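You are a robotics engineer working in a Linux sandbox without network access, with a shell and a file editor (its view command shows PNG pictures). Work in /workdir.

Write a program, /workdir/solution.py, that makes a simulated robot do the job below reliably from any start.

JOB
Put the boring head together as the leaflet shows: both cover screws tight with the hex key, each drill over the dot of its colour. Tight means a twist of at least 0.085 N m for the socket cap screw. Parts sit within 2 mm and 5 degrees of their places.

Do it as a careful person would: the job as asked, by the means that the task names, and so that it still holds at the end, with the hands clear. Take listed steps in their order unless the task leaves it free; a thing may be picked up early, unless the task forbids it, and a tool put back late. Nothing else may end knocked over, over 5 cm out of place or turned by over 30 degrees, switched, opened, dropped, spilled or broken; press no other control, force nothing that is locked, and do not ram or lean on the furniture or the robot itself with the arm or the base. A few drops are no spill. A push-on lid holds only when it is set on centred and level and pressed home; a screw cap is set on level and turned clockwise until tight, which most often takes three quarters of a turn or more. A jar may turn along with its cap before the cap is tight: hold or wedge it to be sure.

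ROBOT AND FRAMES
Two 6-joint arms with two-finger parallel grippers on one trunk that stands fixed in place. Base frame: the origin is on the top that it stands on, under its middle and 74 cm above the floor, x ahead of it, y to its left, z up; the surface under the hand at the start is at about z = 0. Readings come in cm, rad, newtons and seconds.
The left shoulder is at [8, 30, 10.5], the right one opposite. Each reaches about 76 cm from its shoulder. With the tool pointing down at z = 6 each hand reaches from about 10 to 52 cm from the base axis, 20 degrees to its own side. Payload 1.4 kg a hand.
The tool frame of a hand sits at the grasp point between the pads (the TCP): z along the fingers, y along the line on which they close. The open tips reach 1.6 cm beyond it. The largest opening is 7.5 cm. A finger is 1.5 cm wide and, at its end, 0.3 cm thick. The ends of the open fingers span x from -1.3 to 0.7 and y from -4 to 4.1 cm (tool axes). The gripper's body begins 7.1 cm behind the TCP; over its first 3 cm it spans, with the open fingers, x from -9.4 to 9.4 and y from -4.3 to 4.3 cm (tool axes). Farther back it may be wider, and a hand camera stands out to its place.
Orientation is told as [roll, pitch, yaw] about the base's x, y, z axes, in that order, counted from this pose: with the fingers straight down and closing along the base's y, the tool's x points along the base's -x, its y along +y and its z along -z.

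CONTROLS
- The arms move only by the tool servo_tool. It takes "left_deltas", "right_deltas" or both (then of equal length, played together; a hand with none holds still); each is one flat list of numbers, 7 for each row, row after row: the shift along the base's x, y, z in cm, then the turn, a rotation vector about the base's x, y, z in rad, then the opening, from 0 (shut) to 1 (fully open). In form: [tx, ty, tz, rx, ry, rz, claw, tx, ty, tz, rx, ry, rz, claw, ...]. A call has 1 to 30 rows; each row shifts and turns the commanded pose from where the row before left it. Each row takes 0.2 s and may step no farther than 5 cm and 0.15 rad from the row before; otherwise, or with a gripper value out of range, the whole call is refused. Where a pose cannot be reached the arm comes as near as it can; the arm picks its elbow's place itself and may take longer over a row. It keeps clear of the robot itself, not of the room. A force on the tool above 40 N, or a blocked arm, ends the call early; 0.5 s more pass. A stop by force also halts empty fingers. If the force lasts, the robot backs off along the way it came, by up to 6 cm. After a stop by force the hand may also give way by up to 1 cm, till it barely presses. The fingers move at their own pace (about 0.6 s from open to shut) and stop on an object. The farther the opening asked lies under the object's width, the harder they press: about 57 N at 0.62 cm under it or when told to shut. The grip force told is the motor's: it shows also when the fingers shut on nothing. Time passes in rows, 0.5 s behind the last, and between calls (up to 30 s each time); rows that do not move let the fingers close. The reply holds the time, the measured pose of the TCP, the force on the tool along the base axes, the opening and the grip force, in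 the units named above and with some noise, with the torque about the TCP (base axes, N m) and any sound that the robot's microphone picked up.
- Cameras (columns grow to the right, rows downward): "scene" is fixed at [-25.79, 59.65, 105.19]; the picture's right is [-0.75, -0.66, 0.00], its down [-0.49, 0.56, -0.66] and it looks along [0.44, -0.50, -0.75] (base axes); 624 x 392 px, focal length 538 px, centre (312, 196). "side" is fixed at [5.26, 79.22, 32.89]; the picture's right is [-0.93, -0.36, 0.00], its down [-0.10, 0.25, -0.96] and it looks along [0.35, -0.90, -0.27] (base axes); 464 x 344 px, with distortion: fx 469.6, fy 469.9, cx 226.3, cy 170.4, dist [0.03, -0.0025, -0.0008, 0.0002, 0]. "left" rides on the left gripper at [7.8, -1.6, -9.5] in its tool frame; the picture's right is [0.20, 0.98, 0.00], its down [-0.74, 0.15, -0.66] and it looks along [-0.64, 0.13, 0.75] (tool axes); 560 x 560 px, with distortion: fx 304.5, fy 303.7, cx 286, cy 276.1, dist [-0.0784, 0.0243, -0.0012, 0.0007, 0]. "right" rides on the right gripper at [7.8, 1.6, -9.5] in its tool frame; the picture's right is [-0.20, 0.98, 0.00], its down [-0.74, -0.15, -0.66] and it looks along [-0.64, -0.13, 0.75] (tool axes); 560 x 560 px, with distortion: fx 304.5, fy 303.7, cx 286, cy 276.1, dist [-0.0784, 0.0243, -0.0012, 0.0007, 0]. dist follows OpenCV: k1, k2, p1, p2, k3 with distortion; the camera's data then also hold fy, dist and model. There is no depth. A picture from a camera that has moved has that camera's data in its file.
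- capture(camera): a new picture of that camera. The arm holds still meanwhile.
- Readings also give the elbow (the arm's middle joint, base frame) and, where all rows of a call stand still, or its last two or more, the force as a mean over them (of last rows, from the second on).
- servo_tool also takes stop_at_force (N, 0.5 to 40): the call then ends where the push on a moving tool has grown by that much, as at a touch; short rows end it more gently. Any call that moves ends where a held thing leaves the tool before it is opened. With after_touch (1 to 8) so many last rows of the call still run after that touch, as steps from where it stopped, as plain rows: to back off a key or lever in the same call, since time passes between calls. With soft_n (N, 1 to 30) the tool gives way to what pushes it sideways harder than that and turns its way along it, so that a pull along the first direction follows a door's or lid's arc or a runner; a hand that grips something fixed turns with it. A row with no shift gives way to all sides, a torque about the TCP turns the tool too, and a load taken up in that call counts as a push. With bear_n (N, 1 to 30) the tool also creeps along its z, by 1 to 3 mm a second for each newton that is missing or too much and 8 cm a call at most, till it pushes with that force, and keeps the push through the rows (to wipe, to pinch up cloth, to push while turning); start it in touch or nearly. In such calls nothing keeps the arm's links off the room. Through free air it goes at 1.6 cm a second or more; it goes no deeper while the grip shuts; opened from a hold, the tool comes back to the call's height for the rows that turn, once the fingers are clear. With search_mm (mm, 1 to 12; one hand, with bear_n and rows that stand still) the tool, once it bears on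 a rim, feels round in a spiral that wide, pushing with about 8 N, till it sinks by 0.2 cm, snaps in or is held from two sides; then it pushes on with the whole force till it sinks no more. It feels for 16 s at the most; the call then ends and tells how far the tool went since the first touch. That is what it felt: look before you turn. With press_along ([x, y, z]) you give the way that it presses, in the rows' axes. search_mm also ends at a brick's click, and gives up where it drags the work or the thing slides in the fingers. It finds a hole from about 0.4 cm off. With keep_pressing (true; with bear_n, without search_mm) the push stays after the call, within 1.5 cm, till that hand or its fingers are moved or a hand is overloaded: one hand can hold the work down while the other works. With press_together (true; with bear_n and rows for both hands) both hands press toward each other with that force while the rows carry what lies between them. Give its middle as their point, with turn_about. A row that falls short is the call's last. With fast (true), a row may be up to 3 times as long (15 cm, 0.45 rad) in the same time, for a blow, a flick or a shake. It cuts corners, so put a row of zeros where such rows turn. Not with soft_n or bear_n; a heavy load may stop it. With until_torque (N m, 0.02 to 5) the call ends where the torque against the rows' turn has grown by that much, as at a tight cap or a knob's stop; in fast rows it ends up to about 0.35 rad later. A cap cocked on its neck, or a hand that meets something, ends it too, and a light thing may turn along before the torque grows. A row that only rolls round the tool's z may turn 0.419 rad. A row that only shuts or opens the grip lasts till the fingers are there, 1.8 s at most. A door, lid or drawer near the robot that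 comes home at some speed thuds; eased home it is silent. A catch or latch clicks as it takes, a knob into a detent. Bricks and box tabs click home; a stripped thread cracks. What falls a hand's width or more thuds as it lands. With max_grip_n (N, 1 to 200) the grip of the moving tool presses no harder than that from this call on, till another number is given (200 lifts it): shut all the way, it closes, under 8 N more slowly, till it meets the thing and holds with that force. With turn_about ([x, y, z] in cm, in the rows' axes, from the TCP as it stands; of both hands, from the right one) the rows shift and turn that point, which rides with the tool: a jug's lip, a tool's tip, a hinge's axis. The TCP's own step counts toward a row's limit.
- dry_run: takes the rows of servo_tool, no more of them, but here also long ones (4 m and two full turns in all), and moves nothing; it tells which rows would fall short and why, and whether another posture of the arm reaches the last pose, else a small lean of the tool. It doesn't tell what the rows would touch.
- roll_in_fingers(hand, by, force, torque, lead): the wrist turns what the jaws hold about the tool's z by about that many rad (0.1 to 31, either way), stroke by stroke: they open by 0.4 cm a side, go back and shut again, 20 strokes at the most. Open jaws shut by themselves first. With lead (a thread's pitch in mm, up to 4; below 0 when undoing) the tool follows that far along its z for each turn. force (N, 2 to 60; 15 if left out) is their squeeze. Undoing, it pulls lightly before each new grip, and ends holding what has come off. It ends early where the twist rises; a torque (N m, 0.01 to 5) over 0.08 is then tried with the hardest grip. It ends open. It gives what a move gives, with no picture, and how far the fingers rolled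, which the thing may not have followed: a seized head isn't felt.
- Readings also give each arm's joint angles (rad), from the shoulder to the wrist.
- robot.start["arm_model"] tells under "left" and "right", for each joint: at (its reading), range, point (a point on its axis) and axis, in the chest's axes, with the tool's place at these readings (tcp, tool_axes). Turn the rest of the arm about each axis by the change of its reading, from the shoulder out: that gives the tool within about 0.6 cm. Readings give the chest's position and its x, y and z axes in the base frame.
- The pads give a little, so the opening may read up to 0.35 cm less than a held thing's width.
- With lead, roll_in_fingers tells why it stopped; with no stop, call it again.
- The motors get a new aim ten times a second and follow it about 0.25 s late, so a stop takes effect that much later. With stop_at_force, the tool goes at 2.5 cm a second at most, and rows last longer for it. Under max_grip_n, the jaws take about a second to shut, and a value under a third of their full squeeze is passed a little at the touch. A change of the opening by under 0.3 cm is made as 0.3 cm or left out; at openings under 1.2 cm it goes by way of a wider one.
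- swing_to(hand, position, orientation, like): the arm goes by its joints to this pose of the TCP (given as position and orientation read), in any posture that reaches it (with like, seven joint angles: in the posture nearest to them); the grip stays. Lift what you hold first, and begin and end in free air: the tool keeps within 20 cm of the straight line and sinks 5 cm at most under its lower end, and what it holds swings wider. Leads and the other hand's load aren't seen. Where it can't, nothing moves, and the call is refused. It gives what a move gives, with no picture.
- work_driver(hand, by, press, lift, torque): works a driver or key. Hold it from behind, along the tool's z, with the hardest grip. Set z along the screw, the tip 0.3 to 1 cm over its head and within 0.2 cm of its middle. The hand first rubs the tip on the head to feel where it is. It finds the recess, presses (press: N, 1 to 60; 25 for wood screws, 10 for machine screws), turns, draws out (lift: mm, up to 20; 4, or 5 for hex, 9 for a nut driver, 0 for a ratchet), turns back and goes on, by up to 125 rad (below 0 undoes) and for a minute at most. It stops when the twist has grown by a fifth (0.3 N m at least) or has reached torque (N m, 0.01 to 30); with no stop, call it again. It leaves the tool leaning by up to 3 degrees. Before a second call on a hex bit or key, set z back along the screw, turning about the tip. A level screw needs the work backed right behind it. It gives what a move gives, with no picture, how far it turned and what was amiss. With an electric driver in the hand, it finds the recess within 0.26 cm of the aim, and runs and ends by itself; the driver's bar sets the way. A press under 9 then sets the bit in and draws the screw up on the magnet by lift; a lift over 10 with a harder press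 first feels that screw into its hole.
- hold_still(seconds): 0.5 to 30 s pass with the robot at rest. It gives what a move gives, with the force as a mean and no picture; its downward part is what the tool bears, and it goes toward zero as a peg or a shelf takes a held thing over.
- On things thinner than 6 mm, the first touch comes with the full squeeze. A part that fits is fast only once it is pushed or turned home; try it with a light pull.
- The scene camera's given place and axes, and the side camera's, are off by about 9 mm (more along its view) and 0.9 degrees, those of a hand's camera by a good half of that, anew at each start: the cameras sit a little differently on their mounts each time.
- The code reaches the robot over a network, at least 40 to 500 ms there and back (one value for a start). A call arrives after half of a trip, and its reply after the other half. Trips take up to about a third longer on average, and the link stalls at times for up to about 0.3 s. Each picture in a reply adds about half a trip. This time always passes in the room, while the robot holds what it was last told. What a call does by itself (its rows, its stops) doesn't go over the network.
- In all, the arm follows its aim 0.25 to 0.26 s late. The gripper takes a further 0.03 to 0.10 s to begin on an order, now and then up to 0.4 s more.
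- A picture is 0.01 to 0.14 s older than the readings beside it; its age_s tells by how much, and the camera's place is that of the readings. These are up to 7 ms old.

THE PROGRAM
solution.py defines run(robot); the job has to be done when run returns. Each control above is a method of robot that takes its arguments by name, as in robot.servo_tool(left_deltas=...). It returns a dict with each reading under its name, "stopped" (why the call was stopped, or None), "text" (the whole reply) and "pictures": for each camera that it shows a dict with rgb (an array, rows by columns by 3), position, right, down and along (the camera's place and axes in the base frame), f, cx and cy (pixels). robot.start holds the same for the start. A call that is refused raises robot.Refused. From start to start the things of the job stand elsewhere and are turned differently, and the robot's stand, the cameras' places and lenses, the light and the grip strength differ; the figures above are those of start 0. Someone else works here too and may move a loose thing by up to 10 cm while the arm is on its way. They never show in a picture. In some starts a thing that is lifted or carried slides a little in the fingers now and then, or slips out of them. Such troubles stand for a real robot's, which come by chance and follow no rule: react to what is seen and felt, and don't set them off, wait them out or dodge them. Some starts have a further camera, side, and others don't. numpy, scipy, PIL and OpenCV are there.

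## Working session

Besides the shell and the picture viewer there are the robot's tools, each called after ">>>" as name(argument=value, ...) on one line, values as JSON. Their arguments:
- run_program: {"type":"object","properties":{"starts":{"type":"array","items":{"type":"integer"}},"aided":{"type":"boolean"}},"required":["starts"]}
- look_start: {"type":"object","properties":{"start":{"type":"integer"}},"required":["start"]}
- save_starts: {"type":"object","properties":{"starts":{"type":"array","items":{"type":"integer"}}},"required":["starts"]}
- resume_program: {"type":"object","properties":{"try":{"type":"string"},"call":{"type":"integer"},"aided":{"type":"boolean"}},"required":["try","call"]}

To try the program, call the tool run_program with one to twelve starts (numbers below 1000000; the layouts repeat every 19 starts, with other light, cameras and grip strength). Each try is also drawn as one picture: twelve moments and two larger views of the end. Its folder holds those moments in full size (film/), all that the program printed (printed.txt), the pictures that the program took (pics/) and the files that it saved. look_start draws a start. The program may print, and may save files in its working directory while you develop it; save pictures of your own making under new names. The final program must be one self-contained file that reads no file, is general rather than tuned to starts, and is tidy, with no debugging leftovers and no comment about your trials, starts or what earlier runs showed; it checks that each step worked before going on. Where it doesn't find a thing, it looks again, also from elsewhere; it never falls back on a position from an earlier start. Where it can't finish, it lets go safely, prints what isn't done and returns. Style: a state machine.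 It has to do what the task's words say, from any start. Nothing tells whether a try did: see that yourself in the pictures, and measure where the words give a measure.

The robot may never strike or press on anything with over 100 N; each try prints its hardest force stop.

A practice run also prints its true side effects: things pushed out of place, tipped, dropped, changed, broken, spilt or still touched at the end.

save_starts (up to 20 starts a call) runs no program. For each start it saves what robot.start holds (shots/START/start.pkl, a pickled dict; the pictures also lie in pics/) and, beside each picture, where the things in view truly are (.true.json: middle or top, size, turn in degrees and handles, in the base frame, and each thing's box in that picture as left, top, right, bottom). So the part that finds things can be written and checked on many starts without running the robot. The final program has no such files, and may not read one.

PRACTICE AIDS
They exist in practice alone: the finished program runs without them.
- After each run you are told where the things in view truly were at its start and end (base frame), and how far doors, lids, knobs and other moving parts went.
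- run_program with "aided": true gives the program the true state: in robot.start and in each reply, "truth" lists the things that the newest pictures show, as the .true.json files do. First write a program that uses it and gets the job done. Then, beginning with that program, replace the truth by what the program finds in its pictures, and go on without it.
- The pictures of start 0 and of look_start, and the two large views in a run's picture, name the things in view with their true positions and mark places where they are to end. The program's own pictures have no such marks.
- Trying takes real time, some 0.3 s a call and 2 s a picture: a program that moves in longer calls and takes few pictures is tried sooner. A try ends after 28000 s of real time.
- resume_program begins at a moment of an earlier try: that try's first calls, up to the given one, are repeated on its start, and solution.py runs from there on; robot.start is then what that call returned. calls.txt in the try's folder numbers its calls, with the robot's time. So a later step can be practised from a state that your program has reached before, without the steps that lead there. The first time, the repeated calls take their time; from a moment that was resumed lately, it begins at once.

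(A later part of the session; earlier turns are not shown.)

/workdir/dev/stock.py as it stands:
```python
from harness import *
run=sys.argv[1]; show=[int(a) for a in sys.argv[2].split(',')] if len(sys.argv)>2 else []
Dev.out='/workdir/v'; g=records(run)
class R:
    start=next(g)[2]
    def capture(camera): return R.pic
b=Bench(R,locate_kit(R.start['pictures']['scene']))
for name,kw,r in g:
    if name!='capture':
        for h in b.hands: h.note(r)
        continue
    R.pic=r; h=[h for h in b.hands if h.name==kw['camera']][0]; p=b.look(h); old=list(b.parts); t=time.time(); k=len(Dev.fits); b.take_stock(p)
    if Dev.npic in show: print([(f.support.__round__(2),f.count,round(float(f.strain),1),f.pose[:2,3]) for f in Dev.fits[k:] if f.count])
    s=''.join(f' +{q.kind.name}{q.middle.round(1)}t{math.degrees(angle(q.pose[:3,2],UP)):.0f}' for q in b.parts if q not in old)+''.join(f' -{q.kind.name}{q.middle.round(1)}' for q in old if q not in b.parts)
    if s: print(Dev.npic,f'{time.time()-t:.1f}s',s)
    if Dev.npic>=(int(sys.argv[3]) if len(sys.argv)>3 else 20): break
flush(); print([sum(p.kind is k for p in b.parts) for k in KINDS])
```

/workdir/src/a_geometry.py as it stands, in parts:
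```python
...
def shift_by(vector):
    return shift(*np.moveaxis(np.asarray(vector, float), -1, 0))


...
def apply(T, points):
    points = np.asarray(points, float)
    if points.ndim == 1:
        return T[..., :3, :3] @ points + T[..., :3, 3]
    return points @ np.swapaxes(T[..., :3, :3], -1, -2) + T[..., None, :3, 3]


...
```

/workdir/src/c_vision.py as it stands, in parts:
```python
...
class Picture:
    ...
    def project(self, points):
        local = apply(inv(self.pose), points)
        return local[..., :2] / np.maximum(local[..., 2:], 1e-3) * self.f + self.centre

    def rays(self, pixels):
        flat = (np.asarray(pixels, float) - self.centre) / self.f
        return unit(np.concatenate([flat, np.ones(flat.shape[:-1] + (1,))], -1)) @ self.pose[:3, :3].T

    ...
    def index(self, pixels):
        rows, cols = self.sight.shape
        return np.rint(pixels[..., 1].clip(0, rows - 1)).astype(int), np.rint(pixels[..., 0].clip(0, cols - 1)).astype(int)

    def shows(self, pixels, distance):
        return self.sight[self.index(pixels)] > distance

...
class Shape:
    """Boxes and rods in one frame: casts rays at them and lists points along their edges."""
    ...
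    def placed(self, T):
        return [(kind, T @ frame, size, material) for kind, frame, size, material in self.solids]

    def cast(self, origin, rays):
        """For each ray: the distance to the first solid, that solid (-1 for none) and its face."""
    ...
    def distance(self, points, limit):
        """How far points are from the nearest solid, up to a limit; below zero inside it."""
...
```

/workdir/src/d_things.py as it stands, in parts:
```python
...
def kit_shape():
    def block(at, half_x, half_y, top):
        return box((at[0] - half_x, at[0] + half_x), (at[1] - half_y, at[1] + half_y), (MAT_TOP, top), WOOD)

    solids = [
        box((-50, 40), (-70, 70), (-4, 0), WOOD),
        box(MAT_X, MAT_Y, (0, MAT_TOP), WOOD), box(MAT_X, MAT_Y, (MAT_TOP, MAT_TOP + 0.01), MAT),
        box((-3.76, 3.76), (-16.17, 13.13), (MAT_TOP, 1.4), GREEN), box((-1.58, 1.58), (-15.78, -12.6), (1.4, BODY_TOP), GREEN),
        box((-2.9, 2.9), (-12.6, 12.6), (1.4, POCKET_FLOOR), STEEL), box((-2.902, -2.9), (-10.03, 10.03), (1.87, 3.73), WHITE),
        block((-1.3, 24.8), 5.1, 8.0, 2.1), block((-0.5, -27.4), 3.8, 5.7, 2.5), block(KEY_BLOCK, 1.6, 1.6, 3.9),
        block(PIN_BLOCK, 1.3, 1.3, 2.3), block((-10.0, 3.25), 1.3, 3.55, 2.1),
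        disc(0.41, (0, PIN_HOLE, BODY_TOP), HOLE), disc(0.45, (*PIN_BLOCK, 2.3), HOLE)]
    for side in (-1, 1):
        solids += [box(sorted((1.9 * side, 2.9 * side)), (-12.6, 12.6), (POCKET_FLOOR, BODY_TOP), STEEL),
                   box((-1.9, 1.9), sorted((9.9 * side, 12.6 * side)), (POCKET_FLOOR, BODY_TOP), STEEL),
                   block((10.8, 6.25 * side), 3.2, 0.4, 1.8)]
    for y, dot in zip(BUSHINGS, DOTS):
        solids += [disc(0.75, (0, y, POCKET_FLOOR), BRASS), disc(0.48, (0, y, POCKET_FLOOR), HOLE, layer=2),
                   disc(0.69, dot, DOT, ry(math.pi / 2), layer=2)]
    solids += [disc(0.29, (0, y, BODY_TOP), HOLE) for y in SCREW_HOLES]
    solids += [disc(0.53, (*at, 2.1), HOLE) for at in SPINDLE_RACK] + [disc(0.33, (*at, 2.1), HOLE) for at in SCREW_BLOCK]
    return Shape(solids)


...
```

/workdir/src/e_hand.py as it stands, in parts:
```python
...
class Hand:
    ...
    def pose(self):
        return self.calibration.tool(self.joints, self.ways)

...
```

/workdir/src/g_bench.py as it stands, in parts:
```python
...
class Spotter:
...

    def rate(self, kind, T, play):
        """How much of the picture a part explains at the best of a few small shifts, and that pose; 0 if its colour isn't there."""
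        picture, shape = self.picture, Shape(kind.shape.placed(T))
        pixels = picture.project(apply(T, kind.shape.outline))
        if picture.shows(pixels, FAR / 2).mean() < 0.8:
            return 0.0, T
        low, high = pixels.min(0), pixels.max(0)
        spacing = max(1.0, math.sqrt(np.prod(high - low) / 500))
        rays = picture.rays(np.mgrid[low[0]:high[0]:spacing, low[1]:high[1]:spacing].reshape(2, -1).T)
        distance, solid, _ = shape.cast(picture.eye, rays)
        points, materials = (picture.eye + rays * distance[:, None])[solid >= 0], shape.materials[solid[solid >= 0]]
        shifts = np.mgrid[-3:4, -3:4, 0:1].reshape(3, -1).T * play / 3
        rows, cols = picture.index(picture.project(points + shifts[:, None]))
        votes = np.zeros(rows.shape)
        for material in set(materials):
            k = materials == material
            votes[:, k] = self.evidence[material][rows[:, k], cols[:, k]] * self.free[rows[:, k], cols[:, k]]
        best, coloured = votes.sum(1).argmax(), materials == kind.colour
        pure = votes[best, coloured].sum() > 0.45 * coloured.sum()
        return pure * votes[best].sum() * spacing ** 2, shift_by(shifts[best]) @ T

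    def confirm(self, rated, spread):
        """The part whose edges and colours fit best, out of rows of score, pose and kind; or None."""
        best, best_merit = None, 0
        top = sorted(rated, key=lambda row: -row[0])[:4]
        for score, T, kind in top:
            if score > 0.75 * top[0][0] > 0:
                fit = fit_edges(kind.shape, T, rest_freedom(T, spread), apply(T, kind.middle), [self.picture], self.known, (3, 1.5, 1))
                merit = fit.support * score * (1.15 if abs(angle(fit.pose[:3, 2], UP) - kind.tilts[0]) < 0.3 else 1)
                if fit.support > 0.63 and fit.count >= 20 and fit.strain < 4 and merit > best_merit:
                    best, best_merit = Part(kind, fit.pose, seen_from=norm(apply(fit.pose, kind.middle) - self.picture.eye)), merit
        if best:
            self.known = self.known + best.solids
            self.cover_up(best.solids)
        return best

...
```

View /workdir/v/a.png

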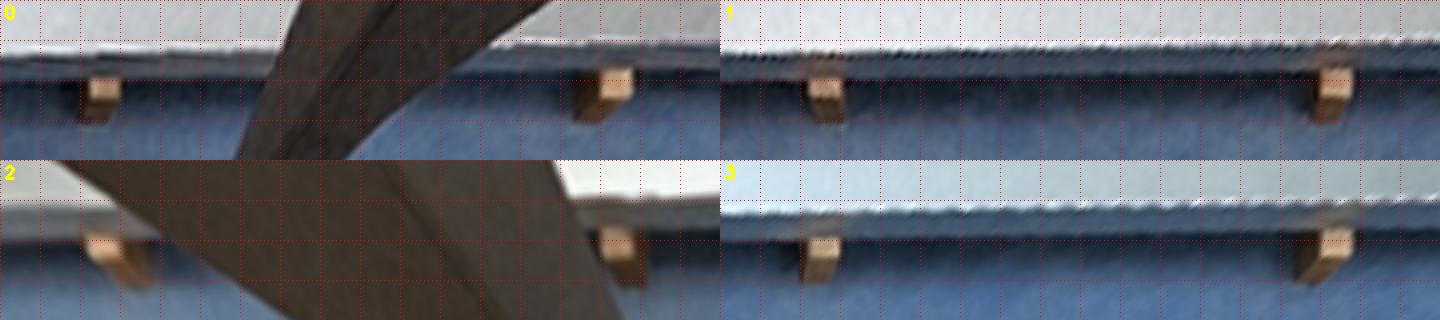

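```bash
cd /workdir; python - <<'E'
s=open('src/d_things.py').read()
s=s.replace("block((10.8, 6.25 * side), 3.2, 0.4, 1.8)","block((10.8, 6.4 * side), 3.3, 0.4, 1.8)")
open('src/d_things.py','w').write(s)
s=open('src/g_bench.py').read()
a=s.index('    def rate(self, kind'); b=s.index('    def confirm(')
s=s[:a]+'''    def rate(self, kind, T, play):
        """How much of the picture a part explains at the best of a few small shifts, and that pose.

        It is 0 unless the part shows its colour and what is around it doesn't.
        """
        picture, shape = self.picture, Shape(kind.shape.placed(T))
        pixels = picture.project(apply(T, kind.shape.outline))
        if picture.shows(pixels, FAR / 2).mean() < 0.8:
            return 0.0, T
        spacing = max(1.2, math.sqrt(np.prod(np.ptp(pixels, axis=0)) / 400))
        low, high = pixels.min(0) - 4 * spacing, pixels.max(0) + 4 * spacing
        grid = np.moveaxis(np.mgrid[low[0]:high[0]:spacing, low[1]:high[1]:spacing], 0, -1)
        materials = shape.materials[shape.cast(picture.eye, picture.rays(grid.reshape(-1, 2)))[1]].reshape(grid.shape[:2])
        inside = (materials != UNKNOWN).astype(np.uint8)
        around = grid[cv2.dilate(inside, np.ones((7, 7))) > cv2.dilate(inside, np.ones((3, 3)))]
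        grid, materials = grid[inside > 0], materials[inside > 0]
        shifts = np.mgrid[-3:4, -3:4, 0:1].reshape(3, -1).T * play / 3
        moves = picture.project(apply(T, kind.middle) + shifts) - picture.project(apply(T, kind.middle))
        votes = np.zeros((len(moves), len(grid)))
        for material in set(materials):
            where = picture.index(grid[materials == material] + moves[:, None])
            votes[:, materials == material] = self.evidence[material][where] * self.free[where]
        best, where = votes.sum(1).argmax(), picture.index(around + moves[votes.sum(1).argmax()])
        shown = votes[best, materials == kind.colour].sum() > 0.45 * (materials == kind.colour).sum()
        alone = (self.evidence[kind.colour][where] > 0.3)[self.free[where] > 0].sum() < 0.2 * self.free[where].sum()
        return shown * alone * votes[best].sum() * spacing ** 2, shift_by(shifts[best]) @ T

'''+s[b:]
s=s.replace('''                if fit.support > 0.63 and fit.count >= 20 and fit.strain < 4 and merit > best_merit:''','''                has_room = spread < 0.2 or Shape(self.known).distance(apply(fit.pose, kind.shape.outline), 1).min() > -0.25
                if fit.support > 0.63 and fit.count >= 20 and fit.strain < 4 and has_room and merit > best_merit:''')
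open('src/g_bench.py','w').write(s)
E
cd dev; python stock.py 007_start32; python stock.py 007_start19
```

```text
1 0.6s  +spindle[ 2.  18.6  3.7]t1 +spindle[ 8.4 30.4  3.5]t0 +screw[ 11.8 -20.4   1.3]t77
2 0.2s  +red drill[ -3.  -31.8   4.1]t0 +red drill[  2. -23.   4.]t0 +red drill[  2.  -31.8   4. ]t0 +black drill[ -3.  -27.4   4. ]t0 +black drill[  2.  -27.4   4. ]t0 +screw[ -1.9 -20.2   1.4]t82
3 0.5s  +spindle[-12.3  27.    3.5]t0 +spindle[ 7.9 18.8  3.4]t1 +spindle[ 5.1 43.2  1.5]t103
4 0.4s  +black drill[ -3.  -23.1   4. ]t0 +spindle[-10.5  16.6   3.5]t0 +screw[-13.    9.    1.3]t79 -screw[ -1.9 -20.2   1.4]
5 0.5s  +index pin[ 14.1 -24.5   3.3]t0
[6, 1, 2, 0, 3, 3, 1]
1 0.3s  +red drill[ -3.  -31.8   4. ]t0 +red drill[  2.1 -31.8   4. ]t0 +black drill[ -3. -23.   4.]t0 +black drill[  1.9 -27.4   4.1]t1 +screw[ -9.4 -23.8   1.3]t77 +black drill[ 8.3 -7.9  1.4]t95
2 0.9s  +spindle[-13.8  23.7   3.5]t1 +spindle[-8.7  9.   3.5]t0 +spindle[10.4 23.1  3.5]t0 +spindle[ 9.2 28.7  3.5]t0 +spindle[14.7 16.3  3.2]t48
3 0.5s  +red drill[  2. -23.   4.]t0 +screw[-16.2   7.4   1.9]t36
4 0.4s  +spindle[-6.6 39.1  2.6]t0 +spindle[14.4 16.1  3.5]t0 -spindle[14.7 16.3  3.2]
7 0.3s  +black drill[ -3.  -27.4   4.1]t1
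8 0.5s  +key[ 10.4 -26.9   5.6]t1 -black drill[ 8.3 -7.9  1.4]
9 0.5s  +index pin[ 15.7 -29.6   1.8]t76
11 0.3s  +black drill[8.1 4.2 1.4]t91
12 0.3s  +screw[7.5 7.4 1.8]t46
15 0.3s  +screw[7.3 7.6 1.8]t46 -screw[7.5 7.4 1.8]
[6, 1, 3, 1, 3, 4, 1]
```

```bash
cd /workdir; ls; wc -l src/*.py dev/*.py; cat src/a_geometry.py src/b_arm.py
```

```text
dev
old
pics
runs
shots
solution.py
src
start0
v
   103 src/a_geometry.py
   123 src/b_arm.py
   325 src/c_vision.py
   200 src/d_things.py
   111 src/e_hand.py
   111 src/f_planning.py
   265 src/g_bench.py
    39 dev/ba0.py
    24 dev/calib0.py
    20 dev/col.py
    23 dev/core.py
     9 dev/crop.py
    76 dev/dims.py
    36 dev/dims2.py
    18 dev/e1.py
     8 dev/fake.py
    42 dev/fing.py
    33 dev/grip0.py
    86 dev/harness.py
    78 dev/kin.py
    15 dev/leaf.py
    10 dev/mont.py
     7 dev/ov.py
     5 dev/show.py
    17 dev/stock.py
    18 dev/strip.py
    19 dev/t1.py
     9 dev/t2.py
  1830 total
import math
from dataclasses import dataclass, field
from enum import Enum, auto
from functools import cached_property

import cv2
import numpy as np
from scipy.spatial import ConvexHull
from scipy.spatial.transform import Rotation

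# ---------------------------------------------------------------------------
# Poses: 4 x 4 matrices or stacks of them, in cm and rad
# ---------------------------------------------------------------------------

UP = np.array([0.0, 0.0, 1.0])


def about(axis, a):
    a = np.asarray(a, float)
    i, j = (axis + 1) % 3, (axis + 2) % 3
    T = np.zeros(a.shape + (4, 4))
    T[..., axis, axis] = T[..., 3, 3] = 1
    T[..., i, i] = T[..., j, j] = np.cos(a)
    T[..., j, i], T[..., i, j] = np.sin(a), -np.sin(a)
    return T


def rx(a):
    return about(0, a)


def ry(a):
    return about(1, a)


def rz(a):
    return about(2, a)


def shift(x=0.0, y=0.0, z=0.0):
    T = rz(np.zeros(np.broadcast(x, y, z).shape))
    T[..., 0, 3], T[..., 1, 3], T[..., 2, 3] = x, y, z
    return T


def shift_by(vector):
    return shift(*np.moveaxis(np.asarray(vector, float), -1, 0))


def turn_by(vector):
    vector = np.array(vector, float)
    T = rz(np.zeros(vector.shape[:-1]))
    T[..., :3, :3] = Rotation.from_rotvec(vector.reshape(-1, 3)).as_matrix().reshape(vector.shape + (3,))
    return T


def rotvec(T):
    return Rotation.from_matrix(T[..., :3, :3].reshape(-1, 3, 3)).as_rotvec().reshape(T.shape[:-2] + (3,))


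def inv(T):
    return np.linalg.inv(T)


def apply(T, points):
    points = np.asarray(points, float)
    if points.ndim == 1:
        return T[..., :3, :3] @ points + T[..., :3, 3]
    return points @ np.swapaxes(T[..., :3, :3], -1, -2) + T[..., None, :3, 3]


def norm(v):
    return np.linalg.norm(v, axis=-1)


def unit(v):
    return v / (norm(v)[..., None] + 1e-12)


def angle(a, b):
    return np.arccos(np.clip((unit(a) * unit(b)).sum(-1), -1, 1))


def turn_onto(a, b):
    """The smallest rotation that takes the direction a to the direction b."""
    return turn_by(unit(np.cross(a, b)) * angle(a, b))


def twisted(T, twist, pivot):
    """T shifted by twist[:3] and turned by twist[3:] about the point pivot."""
    return shift_by(pivot + twist[..., :3]) @ turn_by(twist[..., 3:]) @ shift_by(-pivot) @ T


def difference(A, B):
    """The twist about the origin of the pose B that takes it to the pose A."""
    return np.concatenate([A[..., :3, 3] - B[..., :3, 3], rotvec(A @ inv(B))], -1)


def spreads(shifts, turns, frame=np.eye(4)):
    """Twists along and about the axes of a frame, as columns, each one standard deviation long."""
    return np.kron(np.eye(2), frame[:3, :3]) * np.r_[np.broadcast_to(shifts, 3), np.broadcast_to(turns, 3)]


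# ---------------------------------------------------------------------------
# The arms: kinematics in the frame of the first joint, and their errors
# ---------------------------------------------------------------------------

SHOULDERS = {"left": shift(6.0, 30.0, 10.51), "right": shift(6.0, -30.0, 10.51)}
SHOULDER_OFFSET, UPPER_ARM, FOREARM, FOREARM_BEND, WRIST_LINK = 2.0, 26.4, 25.23, 0.24, 7.4
WRIST_IN_TOOL = np.array([-4.4, 0.0, -16.62])
JOINTS_LOW = np.array([-2.5, -1.536, 0.45, -1.536, -1.536, -2.059])
JOINTS_HIGH = np.array([2.5, 2.059, 3.054, 1.536, 1.536, 2.059])
DOWN = ry(math.pi)


def wrist_frame(q):
    upper = q[..., 1]
    fore = upper + q[..., 2] - FOREARM_BEND
    pitch = upper + q[..., 2] + q[..., 3] - math.pi
    out = SHOULDER_OFFSET + UPPER_ARM * np.sin(upper) + FOREARM * np.sin(fore) - WRIST_LINK * np.sin(pitch)
    up = UPPER_ARM * np.cos(upper) + FOREARM * np.cos(fore) - WRIST_LINK * np.cos(pitch)
    return rz(q[..., 0]) @ shift(out, 0, up) @ ry(pitch)


def forward(q):
    return wrist_frame(q) @ rx(q[..., 4]) @ rz(q[..., 5]) @ DOWN @ shift_by(-WRIST_IN_TOOL)


def inverse(T):
    """The joint angles for tool poses. Out of reach, the elbow comes out straight, beyond its range."""
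    wrist = apply(T, WRIST_IN_TOOL)
    azimuth = np.arctan2(wrist[..., 1], wrist[..., 0])
    M = rz(-azimuth) @ T @ DOWN
    pitch = np.arctan2(M[..., 0, 2], M[..., 2, 2])
    out = norm(wrist[..., :2]) - SHOULDER_OFFSET + WRIST_LINK * np.sin(pitch)
    up = wrist[..., 2] + WRIST_LINK * np.cos(pitch)
    elbow = np.arccos(np.clip((out ** 2 + up ** 2 - UPPER_ARM ** 2 - FOREARM ** 2) / (2 * UPPER_ARM * FOREARM), -1, 1))
    upper = np.arctan2(out, up) - np.arctan2(FOREARM * np.sin(elbow), UPPER_ARM + FOREARM * np.cos(elbow))
    elbow = elbow + FOREARM_BEND
    return np.stack([azimuth, upper, elbow, pitch + math.pi - upper - elbow,
                     -np.arcsin(np.clip(M[..., 1, 2], -1, 1)), np.arctan2(M[..., 1, 0], M[..., 1, 1])], -1)


def joint_margin(q):
    return np.minimum(q - JOINTS_LOW, JOINTS_HIGH - q).min(-1)


class Calibration:
    """Where a tool truly is in the kit's frame for the joint angles read, learnt from the pictures of its camera."""

    BASE, TOOL, OFFSET, GAIN, SAG, PLAY = (slice(6 * k, 6 * k + 6) for k in range(6))
    SPREAD = np.r_[2.0, 2.0, 1.0, 0.02, 0.02, 0.03, [0.15] * 3, [0.01] * 3, 0.02, 0.03, 0.03, 0.05, 0.05, 0.05,
                   [0.012] * 6, [0.01] * 6, [0.002] * 6]
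    MIDDLE = np.array([0.0, 0.5, 1.5, 0.9, 0.0, 0.0])
    UNEXPLAINED = 0.0012

    def __init__(self, shoulder, mount):
        self.shoulder, self.mount = shoulder, mount
        self.values, self.covariance = np.zeros(36), np.diag(self.SPREAD ** 2)
        self.sights = []
        self.last_joints, self.last_error = np.zeros(6), np.zeros(6)

    def joint_error(self, q, ways, values):
        """Offsets, gains, bending under the arm's weight, and play, which goes by the ways the joints last moved."""
        upper, fore, pitch = np.moveaxis(np.cumsum(q[..., 1:4], -1), -1, 0)
        levers = np.stack([np.sin(upper), np.sin(fore - FOREARM_BEND), np.sin(pitch)], -1)
        sag = values[..., self.SAG] * levers[..., [0, 1, 2, 1, 2, 2]]
        bends = np.stack([0 * sag[..., 0], sag[..., :3].sum(-1), sag[..., 3:5].sum(-1), sag[..., 5]] + [0 * sag[..., 0]] * 2, -1)
        return values[..., self.OFFSET] + values[..., self.GAIN] * (q - self.MIDDLE) + bends + values[..., self.PLAY] * ways

    def local_error(self, q):
        return self.last_error * np.exp(-((q - self.last_joints) ** 2).sum(-1, keepdims=True) / 0.5 ** 2)

    def ends(self, values):
        base, tool = values[..., self.BASE], values[..., self.TOOL]
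        return self.shoulder @ shift_by(base[..., :3]) @ turn_by(base[..., 3:]), shift_by(tool[..., :3]) @ turn_by(tool[..., 3:])

    def tool(self, q, ways=0.0):
        base, tip = self.ends(self.values)
        return base @ forward(q + self.joint_error(q, ways, self.values) + self.local_error(q)) @ tip

    def wrist(self, q):
        return self.ends(self.values)[0] @ wrist_frame(q + self.joint_error(q, 0.0, self.values))

    def joints(self, T, ways=0.0):
        """The joint angles to be read with the tool at T."""
        base, tip = self.ends(self.values)
        q = true = inverse(inv(base) @ T @ inv(tip))
        for _ in range(3):
            q = true - self.joint_error(q, ways, self.values) - self.local_error(q)
        return q

    def cameras(self, q, ways):
        """The camera poses for rows of joint angles, and their Jacobians by the values."""
        values = (self.values + np.vstack([np.zeros(36), np.eye(36) * 1e-4]))[:, None]
        base, tip = self.ends(values)
        poses = base @ forward(q + self.joint_error(q, ways, values)) @ tip @ self.mount
        return poses[0], difference(poses[1:], poses[0]).transpose(1, 2, 0) / 1e-4

    def scatter(self, J):
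        by_joints = J[..., self.OFFSET] * self.UNEXPLAINED
        return by_joints @ np.swapaxes(by_joints, -1, -2) + spreads(0.02, 0.0005) ** 2

    def uncertainty(self, q, ways):
        J = self.cameras(q[None], ways[None])[1][0]
        return J @ self.covariance @ J.T + self.scatter(J)

    def learn(self, q, ways, camera, covariance):
        self.sights.append((q, ways, camera, covariance))
        joints, ways, seen, noise = (np.array(column) for column in zip(*self.sights))
        for _ in range(3 if len(self.sights) < 5 else 2):
            poses, J = self.cameras(joints, ways)
            gaps = difference(seen, poses)
            weights = inv(noise + self.scatter(J))
            if len(self.sights) >= 5:
                weights /= np.maximum(1, np.einsum("ni,nij,nj->n", gaps, weights, gaps) / 15)[:, None, None]
            weighted = np.swapaxes(J, 1, 2) @ weights
            self.covariance = inv((weighted @ J).sum(0) + np.diag(self.SPREAD ** -2))
            step = self.covariance @ (np.einsum("nij,nj->i", weighted, gaps) - self.values / self.SPREAD ** 2)
            self.values = self.values + step
        by_joints = J[-1][:, self.OFFSET]
        self.last_joints = q
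        self.last_error = np.linalg.solve(by_joints.T @ inv(covariance) @ by_joints + np.eye(6) / 0.003 ** 2,
                                          by_joints.T @ inv(covariance) @ (gaps[-1] - J[-1] @ step))
```

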